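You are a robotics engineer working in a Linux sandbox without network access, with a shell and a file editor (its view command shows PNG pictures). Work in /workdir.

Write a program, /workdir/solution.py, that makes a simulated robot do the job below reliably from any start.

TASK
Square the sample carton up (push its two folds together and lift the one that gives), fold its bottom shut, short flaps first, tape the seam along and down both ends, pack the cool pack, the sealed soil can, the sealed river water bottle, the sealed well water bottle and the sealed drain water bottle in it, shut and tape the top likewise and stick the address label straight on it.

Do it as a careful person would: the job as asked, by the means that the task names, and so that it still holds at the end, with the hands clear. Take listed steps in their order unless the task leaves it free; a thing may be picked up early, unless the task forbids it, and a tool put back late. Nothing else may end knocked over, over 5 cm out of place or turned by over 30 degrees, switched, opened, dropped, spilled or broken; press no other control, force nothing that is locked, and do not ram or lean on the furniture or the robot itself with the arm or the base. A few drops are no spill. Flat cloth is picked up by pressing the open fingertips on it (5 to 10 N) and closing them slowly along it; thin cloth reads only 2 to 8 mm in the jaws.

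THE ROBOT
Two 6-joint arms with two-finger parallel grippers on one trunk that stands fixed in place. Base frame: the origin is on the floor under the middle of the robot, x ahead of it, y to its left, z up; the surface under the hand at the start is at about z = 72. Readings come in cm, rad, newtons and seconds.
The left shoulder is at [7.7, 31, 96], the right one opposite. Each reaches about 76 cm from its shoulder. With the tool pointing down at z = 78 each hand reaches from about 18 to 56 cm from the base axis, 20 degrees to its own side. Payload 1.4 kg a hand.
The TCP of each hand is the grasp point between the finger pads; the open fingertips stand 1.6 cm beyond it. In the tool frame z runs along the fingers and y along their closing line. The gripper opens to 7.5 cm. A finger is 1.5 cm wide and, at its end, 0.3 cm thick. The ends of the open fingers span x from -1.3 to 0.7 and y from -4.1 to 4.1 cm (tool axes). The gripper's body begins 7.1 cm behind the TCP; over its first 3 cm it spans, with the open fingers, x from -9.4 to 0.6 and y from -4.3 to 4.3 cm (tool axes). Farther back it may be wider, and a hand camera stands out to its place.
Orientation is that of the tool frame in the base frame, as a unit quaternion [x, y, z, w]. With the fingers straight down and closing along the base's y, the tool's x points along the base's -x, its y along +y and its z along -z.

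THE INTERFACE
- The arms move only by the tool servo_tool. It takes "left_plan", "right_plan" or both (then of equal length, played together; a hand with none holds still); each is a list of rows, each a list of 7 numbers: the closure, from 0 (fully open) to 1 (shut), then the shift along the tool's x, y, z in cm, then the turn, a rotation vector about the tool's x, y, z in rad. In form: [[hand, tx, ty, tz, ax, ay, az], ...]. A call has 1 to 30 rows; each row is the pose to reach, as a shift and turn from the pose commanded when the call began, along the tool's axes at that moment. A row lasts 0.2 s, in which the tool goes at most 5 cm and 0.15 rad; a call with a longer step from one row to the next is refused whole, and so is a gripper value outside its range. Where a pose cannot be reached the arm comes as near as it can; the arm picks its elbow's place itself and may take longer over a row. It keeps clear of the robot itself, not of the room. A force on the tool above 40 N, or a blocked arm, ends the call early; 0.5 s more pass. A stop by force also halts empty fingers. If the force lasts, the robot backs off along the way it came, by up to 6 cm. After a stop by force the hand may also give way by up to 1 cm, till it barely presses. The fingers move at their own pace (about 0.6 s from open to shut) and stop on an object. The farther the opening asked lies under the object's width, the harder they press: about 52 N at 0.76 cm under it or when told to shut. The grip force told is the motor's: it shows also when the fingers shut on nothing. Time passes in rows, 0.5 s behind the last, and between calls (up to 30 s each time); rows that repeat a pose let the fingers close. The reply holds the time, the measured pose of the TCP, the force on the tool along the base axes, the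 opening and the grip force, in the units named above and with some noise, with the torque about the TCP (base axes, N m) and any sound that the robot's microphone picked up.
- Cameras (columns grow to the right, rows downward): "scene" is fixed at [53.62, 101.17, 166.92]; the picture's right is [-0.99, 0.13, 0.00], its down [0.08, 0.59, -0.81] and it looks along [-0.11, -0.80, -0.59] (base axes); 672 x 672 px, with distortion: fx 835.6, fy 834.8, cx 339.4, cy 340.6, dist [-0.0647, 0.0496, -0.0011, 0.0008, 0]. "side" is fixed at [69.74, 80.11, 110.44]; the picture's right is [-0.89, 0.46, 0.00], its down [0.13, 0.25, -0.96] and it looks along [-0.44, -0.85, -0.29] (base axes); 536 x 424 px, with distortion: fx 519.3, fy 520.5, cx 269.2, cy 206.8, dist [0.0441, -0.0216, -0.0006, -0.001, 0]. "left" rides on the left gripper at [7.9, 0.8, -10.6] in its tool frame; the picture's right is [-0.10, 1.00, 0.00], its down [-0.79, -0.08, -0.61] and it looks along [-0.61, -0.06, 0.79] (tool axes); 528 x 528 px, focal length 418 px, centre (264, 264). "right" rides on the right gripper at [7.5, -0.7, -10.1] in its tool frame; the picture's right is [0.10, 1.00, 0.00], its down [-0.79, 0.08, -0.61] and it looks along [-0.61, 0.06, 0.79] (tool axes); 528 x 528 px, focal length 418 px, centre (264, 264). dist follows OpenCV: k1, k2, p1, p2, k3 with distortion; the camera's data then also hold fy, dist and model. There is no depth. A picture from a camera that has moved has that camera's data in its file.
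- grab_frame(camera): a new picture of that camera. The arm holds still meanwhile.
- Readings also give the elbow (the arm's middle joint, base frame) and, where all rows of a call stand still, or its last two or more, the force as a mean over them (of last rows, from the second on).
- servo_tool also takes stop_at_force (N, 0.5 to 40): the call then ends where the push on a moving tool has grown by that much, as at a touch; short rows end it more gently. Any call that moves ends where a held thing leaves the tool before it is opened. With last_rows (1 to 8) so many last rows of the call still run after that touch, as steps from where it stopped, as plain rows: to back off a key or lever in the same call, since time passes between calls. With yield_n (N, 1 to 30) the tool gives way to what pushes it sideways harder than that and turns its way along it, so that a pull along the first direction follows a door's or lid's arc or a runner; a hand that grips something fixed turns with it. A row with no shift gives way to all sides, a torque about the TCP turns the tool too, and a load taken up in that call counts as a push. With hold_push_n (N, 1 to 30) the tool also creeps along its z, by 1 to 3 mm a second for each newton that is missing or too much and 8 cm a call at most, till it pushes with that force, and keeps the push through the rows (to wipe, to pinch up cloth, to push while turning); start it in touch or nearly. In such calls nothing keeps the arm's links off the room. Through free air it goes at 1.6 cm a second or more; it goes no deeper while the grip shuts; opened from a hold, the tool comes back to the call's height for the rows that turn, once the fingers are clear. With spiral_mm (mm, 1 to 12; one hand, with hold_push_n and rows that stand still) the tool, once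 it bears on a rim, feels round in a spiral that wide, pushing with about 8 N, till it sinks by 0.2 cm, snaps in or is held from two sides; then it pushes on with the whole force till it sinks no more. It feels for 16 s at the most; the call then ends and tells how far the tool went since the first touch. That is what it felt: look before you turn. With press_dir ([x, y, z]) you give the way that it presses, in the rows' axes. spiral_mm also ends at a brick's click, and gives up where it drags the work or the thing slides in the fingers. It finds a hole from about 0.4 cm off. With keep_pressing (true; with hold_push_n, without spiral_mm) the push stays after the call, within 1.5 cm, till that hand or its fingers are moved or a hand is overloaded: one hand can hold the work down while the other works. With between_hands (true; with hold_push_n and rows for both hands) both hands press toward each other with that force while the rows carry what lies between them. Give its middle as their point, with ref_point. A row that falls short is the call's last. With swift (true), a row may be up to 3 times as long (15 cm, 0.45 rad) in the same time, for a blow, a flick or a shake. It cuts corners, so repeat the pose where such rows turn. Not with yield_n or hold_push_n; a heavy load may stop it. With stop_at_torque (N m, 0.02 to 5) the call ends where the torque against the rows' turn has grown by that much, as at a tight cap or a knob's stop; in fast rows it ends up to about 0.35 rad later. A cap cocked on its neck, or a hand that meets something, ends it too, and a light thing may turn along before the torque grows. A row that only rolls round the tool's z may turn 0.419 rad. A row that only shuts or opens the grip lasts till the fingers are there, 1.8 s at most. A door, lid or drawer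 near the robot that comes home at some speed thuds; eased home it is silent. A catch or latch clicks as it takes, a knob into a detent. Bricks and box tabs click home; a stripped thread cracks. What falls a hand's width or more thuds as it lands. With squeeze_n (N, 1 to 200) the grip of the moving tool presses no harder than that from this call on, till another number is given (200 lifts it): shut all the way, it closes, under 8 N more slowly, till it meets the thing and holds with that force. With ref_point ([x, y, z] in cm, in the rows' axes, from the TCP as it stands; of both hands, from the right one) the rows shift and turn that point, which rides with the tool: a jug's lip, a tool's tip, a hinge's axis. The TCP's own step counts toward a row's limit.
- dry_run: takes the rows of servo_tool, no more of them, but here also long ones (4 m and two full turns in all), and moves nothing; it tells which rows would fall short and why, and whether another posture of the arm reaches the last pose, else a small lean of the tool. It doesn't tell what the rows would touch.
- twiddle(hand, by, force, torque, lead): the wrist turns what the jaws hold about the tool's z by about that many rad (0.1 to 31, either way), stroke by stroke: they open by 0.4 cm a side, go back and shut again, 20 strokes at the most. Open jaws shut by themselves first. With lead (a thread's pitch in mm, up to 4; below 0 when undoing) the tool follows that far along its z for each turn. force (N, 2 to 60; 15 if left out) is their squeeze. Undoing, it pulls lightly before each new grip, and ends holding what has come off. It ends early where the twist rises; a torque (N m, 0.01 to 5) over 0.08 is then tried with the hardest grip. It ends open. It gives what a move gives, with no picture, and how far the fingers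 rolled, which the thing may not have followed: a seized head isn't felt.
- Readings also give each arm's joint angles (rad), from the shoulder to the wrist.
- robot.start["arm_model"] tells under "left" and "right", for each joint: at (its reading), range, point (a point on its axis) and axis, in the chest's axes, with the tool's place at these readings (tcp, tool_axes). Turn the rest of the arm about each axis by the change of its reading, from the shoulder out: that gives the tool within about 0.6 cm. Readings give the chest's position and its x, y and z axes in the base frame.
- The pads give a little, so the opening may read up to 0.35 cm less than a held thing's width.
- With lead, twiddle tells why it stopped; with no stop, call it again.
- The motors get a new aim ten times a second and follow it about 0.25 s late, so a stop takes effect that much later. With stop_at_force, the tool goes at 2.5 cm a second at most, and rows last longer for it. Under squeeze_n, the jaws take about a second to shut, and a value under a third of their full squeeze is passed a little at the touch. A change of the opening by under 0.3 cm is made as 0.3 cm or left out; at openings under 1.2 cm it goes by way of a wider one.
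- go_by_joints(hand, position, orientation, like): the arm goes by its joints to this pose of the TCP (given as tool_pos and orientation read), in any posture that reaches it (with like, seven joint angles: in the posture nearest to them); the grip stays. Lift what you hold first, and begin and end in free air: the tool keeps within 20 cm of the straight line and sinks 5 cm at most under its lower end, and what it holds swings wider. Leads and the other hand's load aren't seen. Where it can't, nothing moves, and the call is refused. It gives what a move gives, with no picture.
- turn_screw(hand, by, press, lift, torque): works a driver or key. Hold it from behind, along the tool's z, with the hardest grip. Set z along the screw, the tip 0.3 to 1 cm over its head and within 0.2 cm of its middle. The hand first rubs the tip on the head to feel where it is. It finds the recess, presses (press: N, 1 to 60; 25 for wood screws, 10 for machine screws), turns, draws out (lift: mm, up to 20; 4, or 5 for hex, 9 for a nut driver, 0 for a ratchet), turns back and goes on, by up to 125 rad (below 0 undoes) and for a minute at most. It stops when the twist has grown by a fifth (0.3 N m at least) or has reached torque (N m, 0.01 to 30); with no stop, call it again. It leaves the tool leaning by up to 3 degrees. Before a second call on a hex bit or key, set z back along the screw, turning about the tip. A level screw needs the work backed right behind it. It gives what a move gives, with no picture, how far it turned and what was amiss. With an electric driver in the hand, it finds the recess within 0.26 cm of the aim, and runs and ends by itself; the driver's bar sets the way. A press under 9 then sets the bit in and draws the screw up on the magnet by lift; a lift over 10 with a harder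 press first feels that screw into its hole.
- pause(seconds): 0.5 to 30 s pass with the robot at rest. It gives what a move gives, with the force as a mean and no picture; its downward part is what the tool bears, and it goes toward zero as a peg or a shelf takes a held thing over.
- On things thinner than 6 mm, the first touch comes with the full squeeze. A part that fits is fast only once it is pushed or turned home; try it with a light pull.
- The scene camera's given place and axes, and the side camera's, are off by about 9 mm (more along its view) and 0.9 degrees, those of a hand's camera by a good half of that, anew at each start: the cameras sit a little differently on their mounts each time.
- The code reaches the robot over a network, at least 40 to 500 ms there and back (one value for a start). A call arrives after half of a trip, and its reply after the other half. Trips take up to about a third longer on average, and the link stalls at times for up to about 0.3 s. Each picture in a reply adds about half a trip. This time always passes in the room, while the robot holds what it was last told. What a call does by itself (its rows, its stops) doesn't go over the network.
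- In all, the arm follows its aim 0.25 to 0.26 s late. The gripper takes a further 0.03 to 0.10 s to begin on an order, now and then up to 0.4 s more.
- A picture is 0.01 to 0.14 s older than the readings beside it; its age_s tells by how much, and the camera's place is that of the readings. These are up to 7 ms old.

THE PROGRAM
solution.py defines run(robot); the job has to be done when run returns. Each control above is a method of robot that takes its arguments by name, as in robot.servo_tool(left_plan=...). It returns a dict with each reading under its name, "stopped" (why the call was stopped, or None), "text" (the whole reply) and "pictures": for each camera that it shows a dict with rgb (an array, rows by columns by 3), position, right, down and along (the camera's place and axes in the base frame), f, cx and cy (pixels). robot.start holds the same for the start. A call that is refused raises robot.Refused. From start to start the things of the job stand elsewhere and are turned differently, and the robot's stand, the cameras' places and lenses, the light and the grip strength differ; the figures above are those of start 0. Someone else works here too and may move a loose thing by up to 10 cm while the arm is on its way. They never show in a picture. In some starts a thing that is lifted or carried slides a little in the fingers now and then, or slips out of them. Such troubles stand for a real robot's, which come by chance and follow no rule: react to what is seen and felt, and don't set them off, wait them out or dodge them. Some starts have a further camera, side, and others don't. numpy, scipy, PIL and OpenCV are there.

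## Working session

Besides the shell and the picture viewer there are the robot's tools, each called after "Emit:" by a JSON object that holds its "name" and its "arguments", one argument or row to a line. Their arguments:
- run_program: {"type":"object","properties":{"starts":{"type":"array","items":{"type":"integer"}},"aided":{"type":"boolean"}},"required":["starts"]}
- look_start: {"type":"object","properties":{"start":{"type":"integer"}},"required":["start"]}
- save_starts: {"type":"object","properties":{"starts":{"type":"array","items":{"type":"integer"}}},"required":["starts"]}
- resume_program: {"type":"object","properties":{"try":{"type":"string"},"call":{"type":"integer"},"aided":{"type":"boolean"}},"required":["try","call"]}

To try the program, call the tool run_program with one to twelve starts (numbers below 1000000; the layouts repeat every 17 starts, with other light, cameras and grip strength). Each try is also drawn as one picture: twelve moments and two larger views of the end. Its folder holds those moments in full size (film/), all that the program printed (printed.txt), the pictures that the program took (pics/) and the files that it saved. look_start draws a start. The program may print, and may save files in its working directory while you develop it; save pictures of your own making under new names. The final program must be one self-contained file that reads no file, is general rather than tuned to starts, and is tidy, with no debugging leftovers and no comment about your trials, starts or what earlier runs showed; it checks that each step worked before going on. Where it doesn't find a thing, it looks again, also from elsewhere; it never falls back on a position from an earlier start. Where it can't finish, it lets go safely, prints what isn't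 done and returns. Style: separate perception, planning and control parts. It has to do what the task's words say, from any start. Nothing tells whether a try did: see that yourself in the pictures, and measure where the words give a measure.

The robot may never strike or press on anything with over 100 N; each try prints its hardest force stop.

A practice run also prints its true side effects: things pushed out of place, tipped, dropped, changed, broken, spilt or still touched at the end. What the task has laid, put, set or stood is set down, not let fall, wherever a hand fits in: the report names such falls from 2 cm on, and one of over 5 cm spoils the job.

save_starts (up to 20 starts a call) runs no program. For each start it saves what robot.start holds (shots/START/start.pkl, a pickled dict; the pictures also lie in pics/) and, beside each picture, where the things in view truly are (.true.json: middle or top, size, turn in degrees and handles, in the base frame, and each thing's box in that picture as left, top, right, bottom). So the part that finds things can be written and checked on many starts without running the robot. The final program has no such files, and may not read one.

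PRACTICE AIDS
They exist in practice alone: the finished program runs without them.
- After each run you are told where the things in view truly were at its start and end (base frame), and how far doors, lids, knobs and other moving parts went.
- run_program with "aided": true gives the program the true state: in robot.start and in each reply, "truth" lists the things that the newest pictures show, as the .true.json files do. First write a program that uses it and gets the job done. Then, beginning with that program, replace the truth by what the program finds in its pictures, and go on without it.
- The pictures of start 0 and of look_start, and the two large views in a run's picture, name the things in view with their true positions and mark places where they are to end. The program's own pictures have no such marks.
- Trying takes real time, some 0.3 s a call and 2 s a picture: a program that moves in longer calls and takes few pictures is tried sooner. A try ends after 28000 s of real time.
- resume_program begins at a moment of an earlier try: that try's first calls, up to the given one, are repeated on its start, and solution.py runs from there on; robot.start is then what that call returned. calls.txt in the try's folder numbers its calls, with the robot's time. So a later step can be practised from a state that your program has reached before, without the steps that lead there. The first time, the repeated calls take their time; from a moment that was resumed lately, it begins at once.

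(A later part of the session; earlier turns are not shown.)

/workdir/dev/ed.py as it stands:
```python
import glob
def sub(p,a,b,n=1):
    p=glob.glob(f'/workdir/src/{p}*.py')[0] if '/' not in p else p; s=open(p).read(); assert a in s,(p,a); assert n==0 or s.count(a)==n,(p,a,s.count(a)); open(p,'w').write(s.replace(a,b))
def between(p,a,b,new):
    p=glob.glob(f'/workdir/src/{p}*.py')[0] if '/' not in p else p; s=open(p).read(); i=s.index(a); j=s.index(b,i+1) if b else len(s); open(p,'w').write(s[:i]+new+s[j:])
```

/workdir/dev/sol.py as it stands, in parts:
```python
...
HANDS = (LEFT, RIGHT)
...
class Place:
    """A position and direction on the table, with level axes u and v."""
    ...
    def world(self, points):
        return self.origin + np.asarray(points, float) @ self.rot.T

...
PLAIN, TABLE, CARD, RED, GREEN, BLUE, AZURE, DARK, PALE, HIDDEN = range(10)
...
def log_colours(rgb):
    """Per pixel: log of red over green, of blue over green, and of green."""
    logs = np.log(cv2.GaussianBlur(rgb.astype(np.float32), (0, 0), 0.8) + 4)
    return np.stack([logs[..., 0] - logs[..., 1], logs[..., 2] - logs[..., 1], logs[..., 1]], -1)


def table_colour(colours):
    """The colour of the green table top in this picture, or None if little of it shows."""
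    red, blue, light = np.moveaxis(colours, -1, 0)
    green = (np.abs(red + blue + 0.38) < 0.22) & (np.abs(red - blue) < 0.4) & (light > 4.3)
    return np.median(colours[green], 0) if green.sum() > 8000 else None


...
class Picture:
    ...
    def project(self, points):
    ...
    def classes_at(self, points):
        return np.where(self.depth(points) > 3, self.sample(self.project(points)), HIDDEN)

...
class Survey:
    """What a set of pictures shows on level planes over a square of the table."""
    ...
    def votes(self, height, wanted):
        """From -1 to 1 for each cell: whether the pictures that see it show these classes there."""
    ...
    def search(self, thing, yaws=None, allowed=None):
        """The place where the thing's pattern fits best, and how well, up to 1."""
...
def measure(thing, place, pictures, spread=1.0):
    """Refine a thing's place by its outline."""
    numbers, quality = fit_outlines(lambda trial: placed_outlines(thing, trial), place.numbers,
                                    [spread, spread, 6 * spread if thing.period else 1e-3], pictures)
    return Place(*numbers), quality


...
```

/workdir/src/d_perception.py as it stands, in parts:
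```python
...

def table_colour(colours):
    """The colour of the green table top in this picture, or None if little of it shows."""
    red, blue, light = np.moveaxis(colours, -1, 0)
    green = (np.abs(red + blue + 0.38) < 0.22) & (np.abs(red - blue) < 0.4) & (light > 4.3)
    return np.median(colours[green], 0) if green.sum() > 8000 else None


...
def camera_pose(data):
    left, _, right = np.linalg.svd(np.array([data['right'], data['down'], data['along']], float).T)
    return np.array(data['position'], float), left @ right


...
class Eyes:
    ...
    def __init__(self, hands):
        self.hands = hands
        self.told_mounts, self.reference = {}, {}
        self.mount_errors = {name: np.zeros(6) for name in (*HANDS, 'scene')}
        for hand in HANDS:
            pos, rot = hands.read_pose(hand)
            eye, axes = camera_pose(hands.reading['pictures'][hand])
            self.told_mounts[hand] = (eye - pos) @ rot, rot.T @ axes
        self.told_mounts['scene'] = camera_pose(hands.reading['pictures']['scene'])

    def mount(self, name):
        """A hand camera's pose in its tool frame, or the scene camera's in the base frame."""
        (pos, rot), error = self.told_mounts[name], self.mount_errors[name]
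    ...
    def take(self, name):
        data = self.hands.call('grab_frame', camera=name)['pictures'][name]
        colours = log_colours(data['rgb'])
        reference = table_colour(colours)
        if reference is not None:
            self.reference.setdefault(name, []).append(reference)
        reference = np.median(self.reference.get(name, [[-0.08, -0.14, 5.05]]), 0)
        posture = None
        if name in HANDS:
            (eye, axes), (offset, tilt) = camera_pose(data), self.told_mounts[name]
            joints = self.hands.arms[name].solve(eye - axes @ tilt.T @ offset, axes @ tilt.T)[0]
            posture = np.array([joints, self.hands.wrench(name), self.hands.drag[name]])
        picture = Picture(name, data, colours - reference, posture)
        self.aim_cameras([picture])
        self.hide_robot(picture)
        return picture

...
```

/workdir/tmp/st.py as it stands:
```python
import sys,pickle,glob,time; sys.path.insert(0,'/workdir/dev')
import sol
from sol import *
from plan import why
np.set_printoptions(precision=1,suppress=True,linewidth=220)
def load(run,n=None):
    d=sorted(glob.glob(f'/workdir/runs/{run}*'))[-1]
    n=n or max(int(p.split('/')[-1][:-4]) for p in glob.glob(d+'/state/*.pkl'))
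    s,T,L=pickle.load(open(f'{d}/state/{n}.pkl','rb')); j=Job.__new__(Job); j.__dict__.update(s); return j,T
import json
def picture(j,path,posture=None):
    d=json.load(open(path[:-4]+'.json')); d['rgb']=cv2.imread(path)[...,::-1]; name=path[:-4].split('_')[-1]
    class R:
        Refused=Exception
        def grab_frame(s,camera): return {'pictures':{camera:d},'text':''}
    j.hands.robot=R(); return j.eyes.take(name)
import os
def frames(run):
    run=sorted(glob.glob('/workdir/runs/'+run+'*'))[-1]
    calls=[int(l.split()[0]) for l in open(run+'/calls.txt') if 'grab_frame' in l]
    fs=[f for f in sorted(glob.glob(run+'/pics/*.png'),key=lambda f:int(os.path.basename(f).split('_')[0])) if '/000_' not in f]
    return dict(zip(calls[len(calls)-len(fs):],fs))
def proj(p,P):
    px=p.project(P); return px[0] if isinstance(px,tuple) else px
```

View /workdir/tmp/z.png

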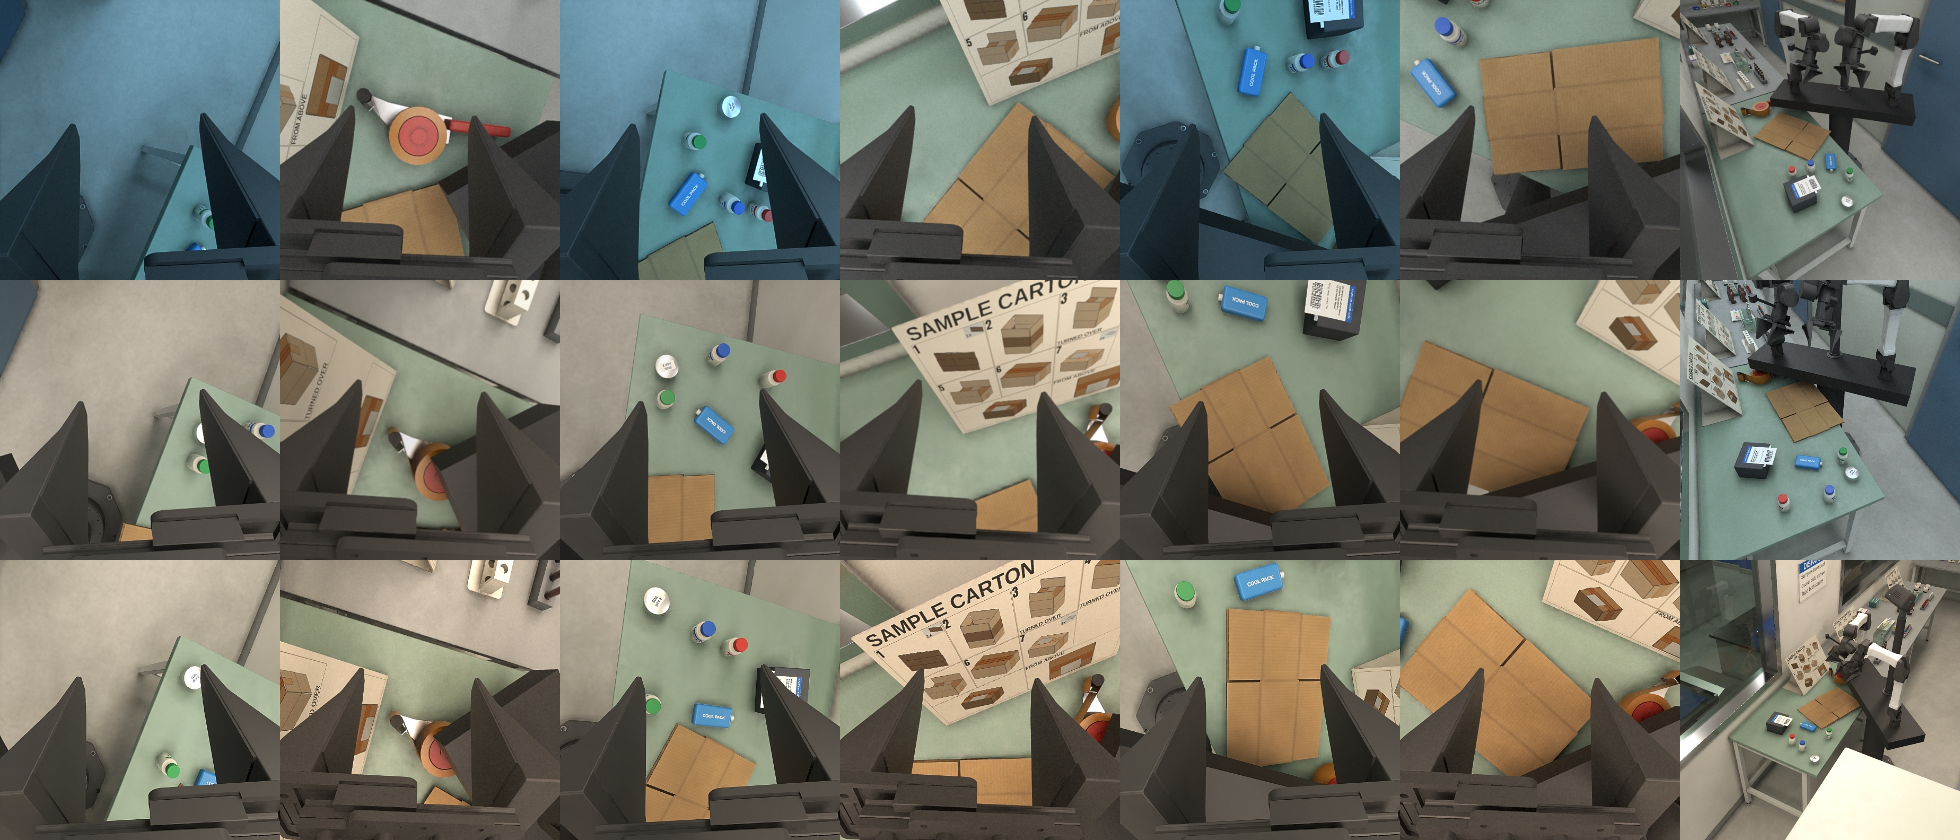

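```bash
cd /workdir; ls shots | tr '\n' ' '; echo; dev/show classify; python3 - <<'EOF'
import cv2,glob,numpy as np,sys
sys.path.insert(0,'dev')
from sol import log_colours,table_colour
np.set_printoptions(precision=2,suppress=True,linewidth=200)
seen=set(); rows=[]
for d in sorted(glob.glob('runs/*_start*')+glob.glob('shots/*')):
    s=d.split('start')[-1].split('/')[-1]
    if s in seen: continue
    fs=[glob.glob(f'{d}/pics/000_{c}.png') for c in ('left','right','scene')]
    if not all(fs): continue
    seen.add(s); out=[]
    for f in fs:
        c=log_colours(cv2.imread(f[0])[...,::-1])
        ref=np.median(c[470:520,100:430].reshape(-1,3),0) if 'scene' not in f[0] else np.median(c.reshape(-1,3),0)
        out+=list(ref)
    rows.append([int(s)]+out)
R=np.array(rows); print(len(R)); print(np.percentile(R[:,1:],[0,2,10,50,90,98,100],axis=0))
for r in R:
    if np.abs(r[[1,2,4,5,7,8]]-np.median(R,0)[[1,2,4,5,7,8]]).max()>0.17: print(r)
EOF
```

```text
0 1 10 11 12 13 14 15 16 2 3 4 5 6 7 8 9 
# d_perception.py
def classify(colours):
    """Classes of pixels, from colours taken relative to the table's."""
    red, blue, light = np.moveaxis(colours, -1, 0)
    violet = blue + 0.45 * red
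    rules = [(RED, (red > 0.5) & (blue > -0.2)),
             (GREEN, (red < -0.24) & (blue < -0.12)),
             (BLUE, (blue > 0.36) & (violet > 0.34) & (red < 0.05)),
             (AZURE, (blue > 0.24) & (red < -0.17)),
             (CARD, (0.79 * red - 0.61 * blue > 0.23) & (blue < -0.1) & (light > -1.3)),
             (TABLE, (red + blue < 0.085) & (np.abs(red - blue) < 0.22) & (light > -0.9)),
             (DARK, light < -0.55),
             (PALE, light > 0.05)]
    return np.select([rule for _, rule in rules], [kind for kind, _ in rules], PLAIN).astype(np.uint8)
53
[[-0.42 -0.15  3.22 -0.02 -0.18  3.43 -0.08 -0.15  4.61]
 [-0.05 -0.14  3.26 -0.   -0.15  3.46 -0.03 -0.15  4.62]
 [-0.04 -0.12  3.39  0.01 -0.14  3.54 -0.02 -0.14  4.68]
 [ 0.02 -0.07  3.7   0.05 -0.09  3.78  0.04 -0.1   4.87]
 [ 0.07 -0.01  3.96  0.09 -0.05  4.01  0.07 -0.05  5.02]
 [ 0.11  0.02  5.3   0.1  -0.04  4.11  0.08 -0.03  5.11]
 [ 0.13  0.16  5.31  0.11 -0.01  4.88  0.1  -0.02  5.18]]
[53.   -0.42  0.16  3.52 -0.   -0.04  3.7  -0.02 -0.04  4.74]
```

```bash
cd /workdir; python3 - <<'EOF'
import cv2,glob,numpy as np,sys
sys.path.insert(0,'dev')
from sol import log_colours,table_colour
np.set_printoptions(precision=2,suppress=True,linewidth=200)
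ims=[];seen=set()
for d in sorted(glob.glob('runs/*_start*')+glob.glob('shots/*')):
    s=d.split('start')[-1].split('/')[-1]
    if s in seen: continue
    seen.add(s)
    for cam in ('left','right'):
        for f in glob.glob(f'{d}/pics/000_{cam}.png'):
            im=cv2.imread(f); c=log_colours(im[...,::-1]); ref=np.median(c[470:520,100:430].reshape(-1,3),0)
            if ref[2]>4.3: print(f,ref); ims.append(cv2.resize(im,(264,264)))
cv2.imwrite('tmp/z.png',np.hstack(ims))
for f in sorted(glob.glob('runs/136_start53/pics/*_left.png'))[::5]:
    c=log_colours(cv2.imread(f)[...,::-1]); print(f[-12:],np.median(c[470:520,100:430].reshape(-1,3),0),np.median(c.reshape(-1,3),0))
EOF
```

```text
runs/052_start1/pics/000_left.png [ 0.05 -0.11  5.31]
runs/053_start10/pics/000_left.png [ 0.01 -0.05  5.19]
runs/132_start41/pics/000_left.png [ 0.02 -0.15  4.35]
runs/132_start42/pics/000_right.png [ 0.05 -0.08  4.88]
runs/136_start64/pics/000_left.png [ 0.06 -0.1   5.3 ]
000_left.png [-0.42  0.16  3.52] [-0.33  0.12  4.82]
025_left.png [-0.37  0.12  3.85] [-0.35  0.11  4.  ]
099_left.png [-0.4   0.14  3.71] [-0.34  0.06  4.56]
125_left.png [-0.34  0.11  3.75] [-0.4   0.1   4.81]
152_left.png [-0.4   0.15  3.9 ] [-0.36  0.12  4.04]
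207_left.png [-0.36  0.14  3.98] [-0.41  0.09  4.61]
236_left.png [-0.34  0.15  4.15] [-0.36  0.12  4.58]
253_left.png [-0.35  0.09  3.85] [-0.33  0.07  4.2 ]
294_left.png [-0.37  0.13  3.99] [-0.29  0.06  4.56]
304_left.png [-0.46  0.12  4.13] [-0.4   0.07  4.73]
```

Emit:
{"name": "save_starts", "arguments": {
  "starts": [1000,1001,1002,1003,1004,1005,1006,1007,1008,1009,1010,1011,1012,1013,1014,1015,1016,1017,1018,1019]
}}

```text
shots/1000: start.pkl, pics/000_scene.true.json, pics/000_right.true.json, pics/000_left.true.json, pics/000_side.true.json
shots/1001: start.pkl, pics/000_scene.true.json, pics/000_right.true.json, pics/000_left.true.json, pics/000_side.true.json
shots/1002: start.pkl, pics/000_scene.true.json, pics/000_right.true.json, pics/000_left.true.json, pics/000_side.true.json
shots/1003: start.pkl, pics/000_scene.true.json, pics/000_right.true.json, pics/000_left.true.json, pics/000_side.true.json
shots/1004: start.pkl, pics/000_scene.true.json, pics/000_right.true.json, pics/000_left.true.json, pics/000_side.true.json
shots/1005: start.pkl, pics/000_scene.true.json, pics/000_right.true.json, pics/000_left.true.json, pics/000_side.true.json
shots/1006: start.pkl, pics/000_scene.true.json, pics/000_right.true.json, pics/000_left.true.json, pics/000_side.true.json
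shots/1007: start.pkl, pics/000_scene.true.json, pics/000_right.true.json, pics/000_left.true.json, pics/000_side.true.json
shots/1008: start.pkl, pics/000_scene.true.json, pics/000_right.true.json, pics/000_left.true.json, pics/000_side.true.json
shots/1009: start.pkl, pics/000_scene.true.json, pics/000_right.true.json, pics/000_left.true.json, pics/000_side.true.json
shots/1010: start.pkl, pics/000_scene.true.json, pics/000_right.true.json, pics/000_left.true.json, pics/000_side.true.json
shots/1011: start.pkl, pics/000_scene.true.json, pics/000_right.true.json, pics/000_left.true.json, pics/000_side.true.json
shots/1012: start.pkl, pics/000_scene.true.json, pics/000_right.true.json, pics/000_left.true.json, pics/000_side.true.json
shots/1013: start.pkl, pics/000_scene.true.json, pics/000_right.true.json, pics/000_left.true.json, pics/000_side.true.json
shots/1014: start.pkl, pics/000_scene.true.json, pics/000_right.true.json, pics/000_left.true.json, pics/000_side.true.json
shots/1015: start.pkl, pics/000_scene.true.json, pics/000_right.true.json, pics/000_left.true.json, pics/000_side.true.json
shots/1016: start.pkl, pics/000_scene.true.json, pics/000_right.true.json, pics/000_left.true.json, pics/000_side.true.json
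shots/1017: start.pkl, pics/000_scene.true.json, pics/000_right.true.json, pics/000_left.true.json, pics/000_side.true.json
shots/1018: start.pkl, pics/000_scene.true.json, pics/000_right.true.json, pics/000_left.true.json, pics/000_side.true.json
shots/1019: start.pkl, pics/000_scene.true.json, pics/000_right.true.json, pics/000_left.true.json, pics/000_side.true.json
```

View /workdir/tmp/z.png

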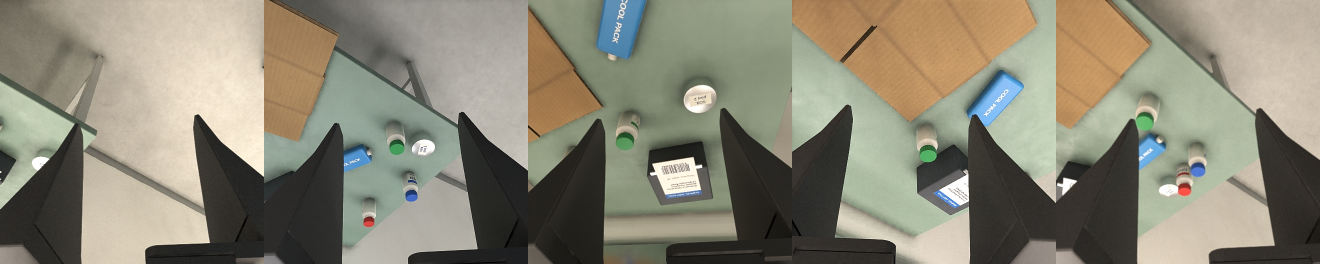

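Emit:
{"name": "save_starts", "arguments": {
  "starts": [1020,1021,1022,1023,1024,1025,1026,1027,1028,1029,1030,1031,1032,1033,1034,1035,1036,1037,1038,1039]
}}

```text
shots/1020: start.pkl, pics/000_scene.true.json, pics/000_right.true.json, pics/000_left.true.json, pics/000_side.true.json
shots/1021: start.pkl, pics/000_scene.true.json, pics/000_right.true.json, pics/000_left.true.json, pics/000_side.true.json
shots/1022: start.pkl, pics/000_scene.true.json, pics/000_right.true.json, pics/000_left.true.json, pics/000_side.true.json
shots/1023: start.pkl, pics/000_scene.true.json, pics/000_right.true.json, pics/000_left.true.json, pics/000_side.true.json
shots/1024: start.pkl, pics/000_scene.true.json, pics/000_right.true.json, pics/000_left.true.json, pics/000_side.true.json
shots/1025: start.pkl, pics/000_scene.true.json, pics/000_right.true.json, pics/000_left.true.json, pics/000_side.true.json
shots/1026: start.pkl, pics/000_scene.true.json, pics/000_right.true.json, pics/000_left.true.json, pics/000_side.true.json
shots/1027: start.pkl, pics/000_scene.true.json, pics/000_right.true.json, pics/000_left.true.json, pics/000_side.true.json
shots/1028: start.pkl, pics/000_scene.true.json, pics/000_right.true.json, pics/000_left.true.json, pics/000_side.true.json
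shots/1029: start.pkl, pics/000_scene.true.json, pics/000_right.true.json, pics/000_left.true.json, pics/000_side.true.json
shots/1030: start.pkl, pics/000_scene.true.json, pics/000_right.true.json, pics/000_left.true.json, pics/000_side.true.json
shots/1031: start.pkl, pics/000_scene.true.json, pics/000_right.true.json, pics/000_left.true.json, pics/000_side.true.json
shots/1032: start.pkl, pics/000_scene.true.json, pics/000_right.true.json, pics/000_left.true.json, pics/000_side.true.json
shots/1033: start.pkl, pics/000_scene.true.json, pics/000_right.true.json, pics/000_left.true.json, pics/000_side.true.json
shots/1034: start.pkl, pics/000_scene.true.json, pics/000_right.true.json, pics/000_left.true.json, pics/000_side.true.json
shots/1035: start.pkl, pics/000_scene.true.json, pics/000_right.true.json, pics/000_left.true.json, pics/000_side.true.json
shots/1036: start.pkl, pics/000_scene.true.json, pics/000_right.true.json, pics/000_left.true.json, pics/000_side.true.json
shots/1037: start.pkl, pics/000_scene.true.json, pics/000_right.true.json, pics/000_left.true.json, pics/000_side.true.json
shots/1038: start.pkl, pics/000_scene.true.json, pics/000_right.true.json, pics/000_left.true.json, pics/000_side.true.json
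shots/1039: start.pkl, pics/000_scene.true.json, pics/000_right.true.json, pics/000_left.true.json, pics/000_side.true.json
```

Emit:
{"name": "save_starts", "arguments": {
  "starts": [1040,1041,1042,1043,1044,1045,1046,1047,1048,1049,1050,1051,1052,1053,1054,1055,1056,1057,1058,1059]
}}

```text
shots/1040: start.pkl, pics/000_scene.true.json, pics/000_right.true.json, pics/000_left.true.json, pics/000_side.true.json
shots/1041: start.pkl, pics/000_scene.true.json, pics/000_right.true.json, pics/000_left.true.json, pics/000_side.true.json
shots/1042: start.pkl, pics/000_scene.true.json, pics/000_right.true.json, pics/000_left.true.json, pics/000_side.true.json
shots/1043: start.pkl, pics/000_scene.true.json, pics/000_right.true.json, pics/000_left.true.json, pics/000_side.true.json
shots/1044: start.pkl, pics/000_scene.true.json, pics/000_right.true.json, pics/000_left.true.json, pics/000_side.true.json
shots/1045: start.pkl, pics/000_scene.true.json, pics/000_right.true.json, pics/000_left.true.json, pics/000_side.true.json
shots/1046: start.pkl, pics/000_scene.true.json, pics/000_right.true.json, pics/000_left.true.json, pics/000_side.true.json
shots/1047: start.pkl, pics/000_scene.true.json, pics/000_right.true.json, pics/000_left.true.json, pics/000_side.true.json
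shots/1048: start.pkl, pics/000_scene.true.json, pics/000_right.true.json, pics/000_left.true.json, pics/000_side.true.json
shots/1049: start.pkl, pics/000_scene.true.json, pics/000_right.true.json, pics/000_left.true.json, pics/000_side.true.json
shots/1050: start.pkl, pics/000_scene.true.json, pics/000_right.true.json, pics/000_left.true.json, pics/000_side.true.json
shots/1051: start.pkl, pics/000_scene.true.json, pics/000_right.true.json, pics/000_left.true.json, pics/000_side.true.json
shots/1052: start.pkl, pics/000_scene.true.json, pics/000_right.true.json, pics/000_left.true.json, pics/000_side.true.json
shots/1053: start.pkl, pics/000_scene.true.json, pics/000_right.true.json, pics/000_left.true.json, pics/000_side.true.json
shots/1054: start.pkl, pics/000_scene.true.json, pics/000_right.true.json, pics/000_left.true.json, pics/000_side.true.json
shots/1055: start.pkl, pics/000_scene.true.json, pics/000_right.true.json, pics/000_left.true.json, pics/000_side.true.json
shots/1056: start.pkl, pics/000_scene.true.json, pics/000_right.true.json, pics/000_left.true.json, pics/000_side.true.json
shots/1057: start.pkl, pics/000_scene.true.json, pics/000_right.true.json, pics/000_left.true.json, pics/000_side.true.json
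shots/1058: start.pkl, pics/000_scene.true.json, pics/000_right.true.json, pics/000_left.true.json, pics/000_side.true.json
shots/1059: start.pkl, pics/000_scene.true.json, pics/000_right.true.json, pics/000_left.true.json, pics/000_side.true.json
```

```bash
cd /workdir; python3 - <<'EOF'
import cv2,glob,numpy as np,sys
sys.path.insert(0,'dev')
from sol import log_colours,table_colour
np.set_printoptions(precision=2,suppress=True,linewidth=200)
seen=set(); rows={'hand':[],'scene':[]}; files={'hand':[],'scene':[]}
for d in sorted(glob.glob('runs/*_start*')+glob.glob('shots/*')):
    s=d.split('start')[-1].split('/')[-1]
    if s in seen or not glob.glob(f'{d}/pics/000_scene.png'): continue
    seen.add(s)
    for cam in ('left','right','scene'):
        f=f'{d}/pics/000_{cam}.png'; im=cv2.imread(f)[...,::-1]; c=log_colours(im); L=c[...,2]
        lo,hi=np.percentile(L,(5,20) if cam!='scene' else (20,95))
        ref=np.median(c[(L>=lo)&(L<=hi)],0); med=np.median(c.reshape(-1,3),0)
        g=cv2.cvtColor(im,cv2.COLOR_RGB2GRAY).astype(np.float32); noise=np.median(np.abs(g-cv2.GaussianBlur(g,(0,0),1)))
        t=table_colour(c); k='scene' if cam=='scene' else 'hand'
        rows[k].append([*ref,*med,*(t-ref if t is not None else [np.nan]*3),(im.max(-1)>252).mean(),noise]); files[k].append(f)
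ims=[]
for k,R in rows.items():
    R=np.array(R); print(k,len(R)); print(np.nanpercentile(R,[0,2,10,50,90,98,100],axis=0))
    for f,r in zip(files[k],R):
        d=r-np.nanmedian(R,0)
        if np.abs(d[:2]).max()>0.15 or abs(d[2])>0.7 or r[9]>0.15 or r[10]>2.5: print(f,r); ims.append(cv2.resize(cv2.imread(f),(240,240)))
cv2.imwrite('tmp/z.png',np.hstack(ims[:8]))
EOF
```

```text
hand 226
[[-0.48 -0.19  3.26 -0.33 -0.22  4.62 -0.16 -0.11  1.14  0.    0.41]
 [-0.06 -0.18  3.35 -0.07 -0.2   4.74 -0.15 -0.1   1.21  0.    0.43]
 [-0.03 -0.14  3.48 -0.03 -0.17  4.79 -0.14 -0.08  1.26  0.    0.48]
 [ 0.03 -0.08  3.73  0.04 -0.12  4.94 -0.12 -0.05  1.37  0.    0.74]
 [ 0.09 -0.01  3.9   0.08 -0.05  5.11 -0.08 -0.03  1.53  0.01  1.19]
 [ 0.13  0.04  4.01  0.11 -0.01  5.24 -0.06 -0.02  1.6   0.05  1.28]
 [ 0.19  0.2   4.15  0.15  0.12  5.3   0.01 -0.02  1.7   0.25  1.35]]
runs/136_start53/pics/000_left.png [-0.48  0.2   3.32 -0.33  0.12  4.82   nan   nan   nan  0.    0.82]
shots/1000/pics/000_right.png [ 0.05 -0.13  4.15  0.05 -0.15  5.24 -0.12 -0.04  1.36  0.25  0.51]
shots/1003/pics/000_left.png [-0.17  0.07  3.51 -0.1   0.02  4.94 -0.04 -0.1   1.5   0.    0.62]
shots/1013/pics/000_left.png [-0.12  0.05  3.98 -0.12  0.02  5.25 -0.08 -0.08  1.34  0.01  0.71]
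shots/1018/pics/000_left.png [ 0.19 -0.14  3.77  0.14 -0.17  4.92   nan   nan   nan  0.02  1.11]
scene 113
[[-0.08 -0.2   4.72 -0.08 -0.19  4.61 -0.13 -0.06 -0.38  0.    0.49]
 [-0.05 -0.19  4.74 -0.03 -0.18  4.64 -0.13 -0.05 -0.13  0.    0.51]
 [-0.02 -0.16  4.82 -0.01 -0.14  4.71 -0.13 -0.05 -0.01  0.    0.58]
 [ 0.03 -0.11  4.95  0.04 -0.1   4.87 -0.11 -0.03  0.08  0.01  0.84]
 [ 0.07 -0.06  5.1   0.08 -0.05  5.03 -0.1  -0.02  0.14  0.03  1.34]
 [ 0.1  -0.03  5.17  0.1  -0.02  5.12 -0.1  -0.01  0.17  0.07  1.42]
 [ 0.14 -0.02  5.21  0.14 -0.01  5.18 -0.08 -0.01  0.22  0.11  1.47]]
```

```bash
cd /workdir; cat > tmp/wb.py <<'EOF'
import cv2,glob,numpy as np,sys
sys.path.insert(0,'/workdir/dev')
from sol import log_colours
np.set_printoptions(precision=2,suppress=True,linewidth=200)
def old(colours):
    red, blue, light = np.moveaxis(colours, -1, 0)
    green = (np.abs(red + blue + 0.38) < 0.22) & (np.abs(red - blue) < 0.4) & (light > 4.3)
    return np.median(colours[green], 0) if green.sum() > 8000 else [np.nan]*3
def new(colours,grey):
    red, blue, light = np.moveaxis(colours-[*grey,0], -1, 0)
    green = (np.abs(red + blue + 0.25) < 0.16) & (np.abs(red - blue+.07) < 0.2) & (light > 4.3)
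    return np.median(colours[green], 0) if green.sum() > 8000 else [np.nan]*3
D=[]
for d in sorted(glob.glob('/workdir/runs/13[26]_start*')):
    for cam in ('left','right','scene'):
        fs=sorted(glob.glob(f'{d}/pics/0[0-5]?_{cam}.png')); c=log_colours(cv2.imread(fs[0])[...,::-1]); L=c[...,2]
        lo,hi=np.percentile(L,(5,20) if cam!='scene' else (20,95)); grey=np.median(c[(L>=lo)&(L<=hi)],0)[:2]
        cs=[log_colours(cv2.imread(f)[...,::-1]) for f in fs[1:8]]
        O=np.array([old(c) for c in cs]); N=np.array([new(c,grey) for c in cs])
        dd=np.nanmedian(N,0)-np.nanmedian(O,0); D.append([*dd,*np.nanstd(O,0),*np.nanstd(N,0)])
        if not np.abs(dd[:2]).max()<0.02 or np.nanstd(N,0)[:2].max()>.03: print(d[-7:],cam,grey,np.nanmedian(O,0),np.nanmedian(N,0),np.nanstd(O,0),np.nanstd(N,0),np.isnan(N[:,0]).sum())
print(np.nanmean(D,0),np.nanstd(D,0))
EOF
python3 tmp/wb.py 2>&1 | grep -v Warn
```

```text
  dd=np.nanmedian(N,0)-np.nanmedian(O,0); D.append([*dd,*np.nanstd(O,0),*np.nanstd(N,0)])
  var = nanvar(a, axis=axis, dtype=dtype, out=out, ddof=ddof,
  if not np.abs(dd[:2]).max()<0.02 or np.nanstd(N,0)[:2].max()>.03: print(d[-7:],cam,grey,np.nanmedian(O,0),np.nanmedian(N,0),np.nanstd(O,0),np.nanstd(N,0),np.isnan(N[:,0]).sum())
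start53 left [-0.48  0.2 ] [-0.1  -0.17  4.71] [nan nan nan] [0.05 0.06 0.05] [nan nan nan] 7
[0.   0.   0.   0.   0.   0.04 0.   0.   0.04] [0.   0.   0.02 0.01 0.01 0.03 0.   0.   0.03]
```

```bash
cd /workdir; python3 - <<'EOF'
import cv2,glob,numpy as np,sys
sys.path.insert(0,'/workdir/dev')
from sol import log_colours
np.set_printoptions(precision=2,suppress=True,linewidth=200)
for r in ('136_start53','136_start61'):
  im=cv2.imread(f'runs/{r}/pics/008_left.png')[...,::-1]; c=log_colours(im)
  pts={'136_start53':dict(table=(350,230),table2=(210,440),floor=(100,100),card=(230,490),can=(322,195),cool=(250,345),finger=(60,420),green=(255,263),blue=(338,392),red=(395,405)),
  '136_start61':dict(table=(330,190),floor=(60,100),card=(230,450),can=(200,150),cool=(270,255),finger=(60,420),green=(200,222),blue=(300,133),red=(413,180))}[r]
  for k,(x,y) in pts.items(): print(r[-2:],k,im[y-2:y+3,x-2:x+3].mean((0,1)),c[y-2:y+3,x-2:x+3].mean((0,1)),c[y-2:y+3,x-2:x+3].mean((0,1))-c[pts['table'][1],pts['table'][0]])
EOF
```

```text
53 table [ 93.56 150.56 162.24] [-0.46  0.07  5.04] [ 0.   -0.    0.01]
53 table2 [ 87.16 140.64 149.76] [-0.46  0.06  4.97] [-0.   -0.01 -0.06]
53 floor [111.2  154.   174.48] [-0.32  0.12  5.06] [0.15 0.05 0.03]
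53 card [107.44 118.36  98.08] [-0.09 -0.18  4.81] [ 0.37 -0.25 -0.23]
53 can [154.32 210.36 230.88] [-0.31  0.1   5.36] [0.15 0.03 0.32]
53 cool [ 49.52 133.68 222.28] [-0.95  0.5   4.92] [-0.49  0.42 -0.11]
53 finger [28.52 43.44 50.6 ] [-0.38  0.14  3.86] [ 0.08  0.07 -1.17]
53 green [ 46.   136.72  98.28] [-1.06 -0.32  4.92] [-0.59 -0.39 -0.11]
53 blue [ 49.76 103.92 214.2 ] [-0.7   0.7   4.68] [-0.24  0.63 -0.35]
53 red [142.44  91.56 106.68] [0.42 0.15 4.56] [ 0.88  0.07 -0.47]
61 table [140.12 152.44 133.  ] [-0.08 -0.13  5.05] [ 0. -0. -0.]
61 floor [164.72 157.4  143.48] [ 0.04 -0.09  5.08] [0.13 0.04 0.03]
61 card [148.   113.92  76.08] [ 0.25 -0.39  4.77] [ 0.34 -0.26 -0.28]
61 can [247.8  248.   246.48] [-0.   -0.01  5.53] [0.08 0.12 0.47]
61 cool [ 78.64 140.08 188.16] [-0.55  0.29  4.97] [-0.47  0.42 -0.08]
61 finger [68.16 64.56 59.4 ] [ 0.05 -0.08  4.23] [ 0.13  0.05 -0.83]
61 green [ 87.32 151.96  92.64] [-0.54 -0.48  5.05] [-0.45 -0.35 -0.01]
61 blue [ 64.12  94.84 162.76] [-0.38  0.52  4.58] [-0.29  0.65 -0.48]
61 red [195.32  61.44  53.48] [ 1.11 -0.13  4.18] [ 1.2   0.   -0.88]
```

```bash
cd /workdir; sed -i "s/(5,20) if cam/(12,24) if cam/; s/np.abs(red - blue+.07) < 0.2)/np.abs(red - blue+.05) < 0.3)/" tmp/wb.py; python3 tmp/wb.py 2>&1 | grep -v "Warn\|^  "; python3 - <<'EOF'
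import cv2,glob,numpy as np,sys
sys.path.insert(0,'/workdir/dev')
from sol import log_colours
np.set_printoptions(precision=2,suppress=True,linewidth=200)
R=[]
for f in glob.glob('shots/*/pics/000_left.png')+glob.glob('shots/*/pics/000_right.png'):
    c=log_colours(cv2.imread(f)[...,::-1]); L=c[...,2]; out=[]
    for p in ((5,20),(12,24)):
        lo,hi=np.percentile(L,p); out.append(np.median(c[(L>=lo)&(L<=hi)],0))
    R.append([*out[1],*(out[1]-out[0])])
print(np.percentile(R,[0,2,50,98,100],axis=0))
EOF
```

```text
start53 left [-0.44  0.17] [-0.1  -0.17  4.71] [-0.46  0.07  4.91] [0.05 0.06 0.05] [0.   0.01 0.05] 1
[-0.    0.    0.    0.    0.    0.04  0.    0.    0.04] [0.04 0.03 0.03 0.01 0.01 0.03 0.   0.   0.03]
[[-0.15 -0.19  3.46 -0.02 -0.04  0.04]
 [-0.05 -0.18  3.52 -0.01 -0.04  0.04]
 [ 0.04 -0.09  3.8   0.   -0.01  0.07]
 [ 0.14  0.03  4.09  0.02  0.    0.18]
 [ 0.19  0.05  4.23  0.03  0.01  0.22]]
```

```bash
cd /workdir/dev; python3 - <<'EOF'
from ed import *
between('d_','def table_colour(colours):','\n\n\ndef classify','''def grey_colour(colours, in_hand):
    """The colour that grey has for a camera: that of its hand's dark fingers, or of the room."""
    light = colours[..., 2]
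    low, high = np.percentile(light, (12, 24) if in_hand else (20, 95))
    return np.median(colours[(light >= low) & (light <= high)], 0) * [1, 1, 0]


def table_colour(colours, grey):
    """The colour of the green table top in this picture, or None if little of it shows."""
    red, blue, light = np.moveaxis(colours - grey, -1, 0)
    green = (np.abs(red + blue + 0.25) < 0.16) & (np.abs(red - blue + 0.05) < 0.3) & (light > 4.3)
    return np.median(colours[green], 0) if green.sum() > 8000 else None''')
sub('d_',"""        self.told_mounts['scene'] = camera_pose(hands.reading['pictures']['scene'])
""","""        self.told_mounts['scene'] = camera_pose(hands.reading['pictures']['scene'])
        self.greys = {name: grey_colour(log_colours(hands.reading['pictures'][name]['rgb']), name in HANDS)
                      for name in self.told_mounts}
""")
sub('d_',"reference = table_colour(colours)\n","reference = table_colour(colours, self.greys[name])\n")
sub('d_',"[[-0.08, -0.14, 5.05]]","[self.greys[name] + [-0.11, -0.05, 5.05]]")
EOF
./build; grep -n "def table_colour" -B12 -A8 ../src/d_perception.py | head -40; cat devrun.py | head -70; ./show is_clear measure find BEAM_BALLS fit_outlines
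```

```text
6-    """Per pixel: log of red over green, of blue over green, and of green."""
7-    logs = np.log(cv2.GaussianBlur(rgb.astype(np.float32), (0, 0), 0.8) + 4)
8-    return np.stack([logs[..., 0] - logs[..., 1], logs[..., 2] - logs[..., 1], logs[..., 1]], -1)
9-
10-
11-def grey_colour(colours, in_hand):
12-    """The colour that grey has for a camera: that of its hand's dark fingers, or of the room."""
13-    light = colours[..., 2]
14-    low, high = np.percentile(light, (12, 24) if in_hand else (20, 95))
15-    return np.median(colours[(light >= low) & (light <= high)], 0) * [1, 1, 0]
16-
17-
18:def table_colour(colours, grey):
19-    """The colour of the green table top in this picture, or None if little of it shows."""
20-    red, blue, light = np.moveaxis(colours - grey, -1, 0)
21-    green = (np.abs(red + blue + 0.25) < 0.16) & (np.abs(red - blue + 0.05) < 0.3) & (light > 4.3)
22-    return np.median(colours[green], 0) if green.sum() > 8000 else None
23-
24-
25-def classify(colours):
26-    """Classes of pixels, from colours taken relative to the table's."""
"""dev harness: logging, checkpoints, truth. dev/todo.py: RESUME=(try,call) or None; main(job)"""
import sys,os,glob,pickle,shutil,traceback,time
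import sol
from sol import *
np.set_printoptions(precision=1,suppress=True,linewidth=200)
class Done(BaseException): pass
class S: n=0; truth={}; last={}; job=None; free=[]; pics=False; watch=False; shown={}; at=np.zeros(5)
short=lambda n:n.replace('sample ','').replace('sealed ','').replace('red ','').replace('carton leaflet','leaflet')
def note(r):
    if 'truth' in r: S.last={short(x['name']):x for x in r['truth']}; S.truth.update(S.last)
f=lambda v,n=1:','.join(f'{x:.{n}f}' for x in v)
def where():
    fr=[x for x in traceback.extract_stack() if x.filename.endswith(('sol.py','todo.py')) and x.name not in ('call','send','play','move','follow','grip','take','relax','settle','travel','main','<lambda>')]
    return f'{fr[-1].name}:{fr[-1].lineno}' if fr else 'todo'
_call,_send=Hands.call,Hands.send
def call(s,name,**k):
    S.n+=1; r=_call(s,name,**k); note(r); S.reply=r
    if name=='go_by_joints': print(f'#{S.n} anchor',k['hand'],s.lag(k['hand']),r['stopped'],r['text'][:0])
    if name=='grab_frame' and S.pics: print(f'#{S.n} pic',k['camera'],where())
    return r
def send(s,rows,opt):
    err=''
    try: _send(s,rows,opt)
    except Stopped as e: err='STOP '+str(e)[:90]; raise
    finally:
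        out=[]
        for h,(_,_,g) in rows[-1].items():
            p=s.pose(h); out.append(f"{h[0].upper()} {f(g.point(),0)} e{f(p.point()-g.point())} a{np.degrees(norm(to_rotvec(p.rot@g.rot.T))):.0f} g{s.gap(h):.1f}"+(f' F{f(g.wrench[:3],0)}' if g.wrench.any() else ''))
            if not g.wrench.any() and not s.loads[h].weight and not err: S.free.append((h,s.arms[h].solve(*s.command[h])[0],s.read_joints(h),s.drag[h].copy(),where()))
            if h==RIGHT and s.loads[h].weight>3 and isinstance(S.job.world.carton,Box): b=S.job.world.carton; out.append('roller '+f(b.place.local(p.point(HELD_ROLLER))-b.top*Z)+roller_truth(b))
        x=[l[:110] for l in S.reply['text'].split('\n') if not l.startswith(('t:','stops so far','stopped in','left_','right_','chest','left joints allow','right joints allow','head pan'))]
        print(f'#{S.n}',where(),' | '.join(out),err,*x)
        if S.watch and 'carton' in S.last: flaps(True)
Hands.call,Hands.send=call,send
_take=Packer.take_item
def take_item(s,c): print('carry',c.item.name,c.hand,c.dip,c.shift,round(c.pick_head),c.foot,c.set_head,round(c.merit,1),c.final); return _take(s,c)
Packer.take_item=take_item
mark=lambda r:[r['t']/20,*r['left_tool_pos'],*r['right_tool_pos'],*r['left_orientation'],*r['right_orientation']]
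def lookup(r):
    best=(9e9,)
    for p in sorted(glob.glob('/workdir/runs/*/state/index.txt')):
        for l in open(p):
            n,*m=map(float,l.split()); d=norm(np.array(m)-mark(r))
            if d<best[0]+.002: best=d,p.replace('index.txt',f'{int(n)}.pkl'),int(n)
    print('resume',best); assert best[0]<6,best; return best[1:]
def checkpoint(tag=''):
    os.makedirs('state',exist_ok=True); h=S.job.hands; r,h.robot=h.robot,None; h.reading={k:v for k,v in h.reading.items() if k!='pictures'}
    pickle.dump((S.job.__dict__,S.truth,S.last),open(f'state/{S.n}.pkl','wb')); h.robot=r
    open('state/index.txt','a').write(' '.join(map(str,[S.n,*mark(h.reading)]))+'\n'); print(f'== checkpoint {S.n} {tag} t={h.reading["t"]:.0f}')
def snap(cam='scene'): S.job.hands.call('grab_frame',camera=cam)
def say(*a): print(*a); print(*a,file=S.out)
def off(thing):
    x=S.truth.get(thing.name)
    if x is None or thing.place is None: return np.full(3,np.nan)
    d=thing.place.numbers-[*x['centre'][:2],x['yaw']]; return np.r_[d[:2],wrap(d[2],thing.period) if thing.period else 0]
def flaps(news=False):
    c=S.truth['carton']; s=f"   T {c['centre']} yaw {c['yaw']:.0f} tilt {c['tilt']}{'' if 'carton' in S.last else ' (old)'} |"
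    for k,x in sorted(S.last.items()):
        if 'now' in x and k.startswith('carton'):
            w=k.split()[1:]; key=w[0][0].upper()+w[1][0]
            if not news or abs(S.shown.get(key,0)-x['now'])>1.5: s+=' '+key+f"={x['now']:.0f}"; S.shown[key]=x['now']
    now=np.r_[c['centre'],c['yaw']/4,c['tilt']/4]
    if not news or not s.endswith('|') or norm(now-S.at)>.35: print(s); S.at=now
def upgrade(w):
    for b in w.bottles:
        if not isinstance(b,Bottle): p=b.place; b.__class__=Bottle; b.__init__(b.name,{'r':BLUE,'w':GREEN,'d':RED}[b.name[0]]); b.place=p
def run(robot):
    for n in ('todo','sol'): shutil.copy(f'/workdir/dev/{n}.py',f'{n}_copy.py')
    S.out=sys.stdout; sys.stdout=open('log.txt','w',buffering=1)
    import todo
# d_perception.py
def fit_outlines(shape, start, spread, pictures, reaches=(1.2, 0.6, 0.4)):
    """Fit a model to the edges in the pictures.
    shape(numbers) gives the outlines as a Thing has them, in the base frame; `spread` tells how far
    each number may lie off `start`. Returns the numbers and the share of the outline that fits.
    """
    start, spread = np.array(start, float), np.array(spread, float)
    steps, quality = np.zeros(len(start)), 0.0
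    for reach in reaches:
        matches = [[Edges(picture, *outline, reach) for picture in pictures]
                   for outline in shape(start + steps * spread)]
        def errors(trial):
            outlines = shape(start + trial * spread)
            return np.concatenate([edges.errors(np.vstack(outline[0])) for outline, row in zip(outlines, matches)
                                   for edges in row])
        steps = least_squares(lambda trial: np.r_[tempered(errors(trial), max(1.5, 3 * reach)), 2 * trial], steps,
                              max_nfev=12).x
        visible = sum(edges.visible for row in matches for edges in row)
        quality = (np.abs(errors(steps)) < 3).sum() / max(visible, 10)
    return start + steps * spread, quality
# d_perception.py
def measure(thing, place, pictures, spread=1.0):
    """Refine a thing's place by its outline."""
    numbers, quality = fit_outlines(lambda trial: placed_outlines(thing, trial), place.numbers,
                                    [spread, spread, 6 * spread if thing.period else 1e-3], pictures)
    return Place(*numbers), quality
# d_perception.py
def is_clear(score, quality):
    """Whether a thing's pattern and outline fit well enough to act on."""
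    return score > 0.45 and score + quality > 0.85 or score > 0.3 and quality > 0.85
# j_worker.py
    def find(self, thing, hands=HANDS):
        """Measure a thing anew; from more viewpoints, and further round, as long as it doesn't show clearly."""
        for pictures in self.views_of(thing, (20 + thing.radius / 2, 32 + thing.radius / 2), hands):
            for reach, turns in ((15, 36), (24, 180)):
                fits = []
                for form in thing.forms():
                    place, score = self.search_near(form, pictures, reach, turns if form is thing else 180)
                    fits.append((score, *measure(form, place, pictures), form))
                score, place, quality, form = max(fits, key=lambda fit: fit[0] + fit[2])
                self.scores[thing.name] = score, quality
                if is_clear(score, quality):
                    vars(thing).update(vars(form), place=place)
                    return
        raise Setback(f'the {thing.name} is not to be seen')
```

```bash
cd /workdir/dev; sed -n 70,100p devrun.py; grep -n "BEAM_BALLS =" -A2 ../src/*.py; cd ../tmp; python3 - <<'EOF'
s=open('st.py').read()
s=s.replace("j.__dict__.update(s); return j,T","j.__dict__.update(s); vars(j.eyes).setdefault('greys',{k:np.array([.04,-.09,0]) for k in j.eyes.told_mounts}); return j,T")
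open('st.py','w').write(s)
EOF
cat > v1.py <<'EOF'
from st import *
COL=np.array([[128,128,128],[90,160,90],[60,140,200],[0,0,255],[0,255,0],[255,0,0],[255,200,0],[20,20,20],[255,255,255],[255,0,255]],np.uint8)
rows=[]
for run in ('136_start61','136_start63'):
    j,T=load(run); g=j.world.gun; t=T.get('tape gun'); print(g.place.numbers,t and (t['centre'],t['yaw']))
    fr=frames(run); ks=sorted(fr); pics=[]
    for k in ks[:26]:
        p=picture(j,fr[k]); p.path=fr[k]; pics.append(p)
    true=Place(*t['centre'][:2],t['yaw']) if t else g.place
    sv=Survey(pics,true.origin,20); print(sv.search(g), [round(float(np.mean([sv.votes(pts[0,2],w)[tuple(np.rint((true.world(q)[:2]-sv.corner)/sv.CELL).astype(int))] for q in pts])),2) for pts,w in g.pattern], measure(g,true,pics)[1])
    pl=sv.search(g)[0]; print(pl.numbers)
    vis=[(p.classes_at(true.world(np.vstack([x for x,_ in g.pattern])))!=HIDDEN).sum() for p in pics]
    row=[]
    for i in np.argsort(vis)[::-1][:6]:
        p=pics[i]; xs,ys=np.meshgrid(np.arange(-20,20,.14),np.arange(-20,20,.14)); P=true.origin+np.dstack([xs,-ys,0*xs+4.5]); px=p.project(P).astype(np.float32)
        im=cv2.remap(cv2.imread(p.path),px[...,0],px[...,1],1); cl=COL[p.classes_at(P)]
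        for q in true.world(np.vstack([x for x,_ in g.pattern])):
            for m in (im,cl): cv2.circle(m,(int((q[0]-true.origin[0]+20)/.14),int((20-q[1]+true.origin[1])/.14)),1,(0,255,255),-1)
        row.append(np.vstack([im,cl]))
    rows.append(np.hstack(row))
cv2.imwrite('z.png',np.vstack(rows))
EOF
python3 v1.py
```

```text
    import todo
    try:
        cls=getattr(sol,'Job',Worker)
        if robot.start.get('t',1)>0.01:
            p,n=lookup(robot.start); d,S.truth,S.last=pickle.load(open(p,'rb'))
            S.job=cls.__new__(cls); S.job.__dict__.update(d); S.job.hands.robot=robot; S.n=n; upgrade(S.job.world); c=S.job.world.carton; S.job.hands.__dict__.setdefault('adrift',set()); S.job.__dict__.setdefault('last_seen',c if c is S.job.world.flat else c.at())
        else: S.job=cls(robot); note(robot.start)
        todo.main(S.job)
    except Done: pass
    except Exception:
        say('ABORT',''.join(traceback.format_exception(*sys.exc_info())[-3:])[-600:])
        try: snap()
        except Exception: pass
    finally:
        checkpoint('end'); pickle.dump(S.free,open('free.pkl','wb')); sys.stdout=S.out
def true_box(box):
    T=S.truth; c={k:np.array(T['carton'+k]['centre']) if 'carton'+k in S.last else None for k in ('',' back wall',' left wall',' right wall')}
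    f,b,l,r=c.values(); yaw=T['carton']['yaw']
    if box.lying:
        sh=[x['now'] for k,x in S.last.items() if k in('carton left wall','carton right wall')]
        return np.array([*T['carton']['centre'][:2],yaw,sh[0] if sh else np.nan,0,0,0,0])
    mid=(f+b)/2 if f is not None and b is not None else (l+r)/2 if l is not None and r is not None else np.full(3,np.nan)
    yaw=box.place.yaw+wrap(yaw-box.place.yaw,180); sh=[x['now'] for k,x in S.last.items() if k in('carton left wall','carton right wall')]
    s=(bearing(b-f)-yaw)%180 if f is not None and b is not None else np.nan
    end='bottom' if box.on_flaps else 'top'; names=('right','back','left','front') if box.on_flaps else ('right','front','left','back')
    return np.array([*mid[:2],yaw,s]+[S.last.get(f'carton {n} {end} flap',{}).get('now',np.nan) for n in names])
def boxerr(tag=''):
    b=S.job.world.carton; t=true_box(b); print('   box',tag,b.numbers,'err',b.numbers-t,S.job.scores.get('box'))

def roller_truth(b): return ''
../src/d_perception.py:92:BEAM_BALLS = patch((-6, 13.7), (-41.3, 41.3), 82.4, 3.0)
../src/d_perception.py-93-
../src/d_perception.py-94-
[ 12.2 -36.6 321.2] ([11.7, -36.6, 74.9], -35.0)
(<sol.Place object at 0x7faad8f69750>, 0.30000001192092896) [0.58, 0.23, 0.0, 0.75, -0.16] 0.373134328358209
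[  3.7 -33.  282. ]
[ -0.2 -27.9  47.3] ([11.7, -36.6, 74.9], -35.0)
(<sol.Place object at 0x7faaf35a8440>, 0.2570634186267853) [0.31, 0.17, 0.0, -0.39, -0.42] 0.44673539518900346
[ 10.1 -37.4 324. ]
```

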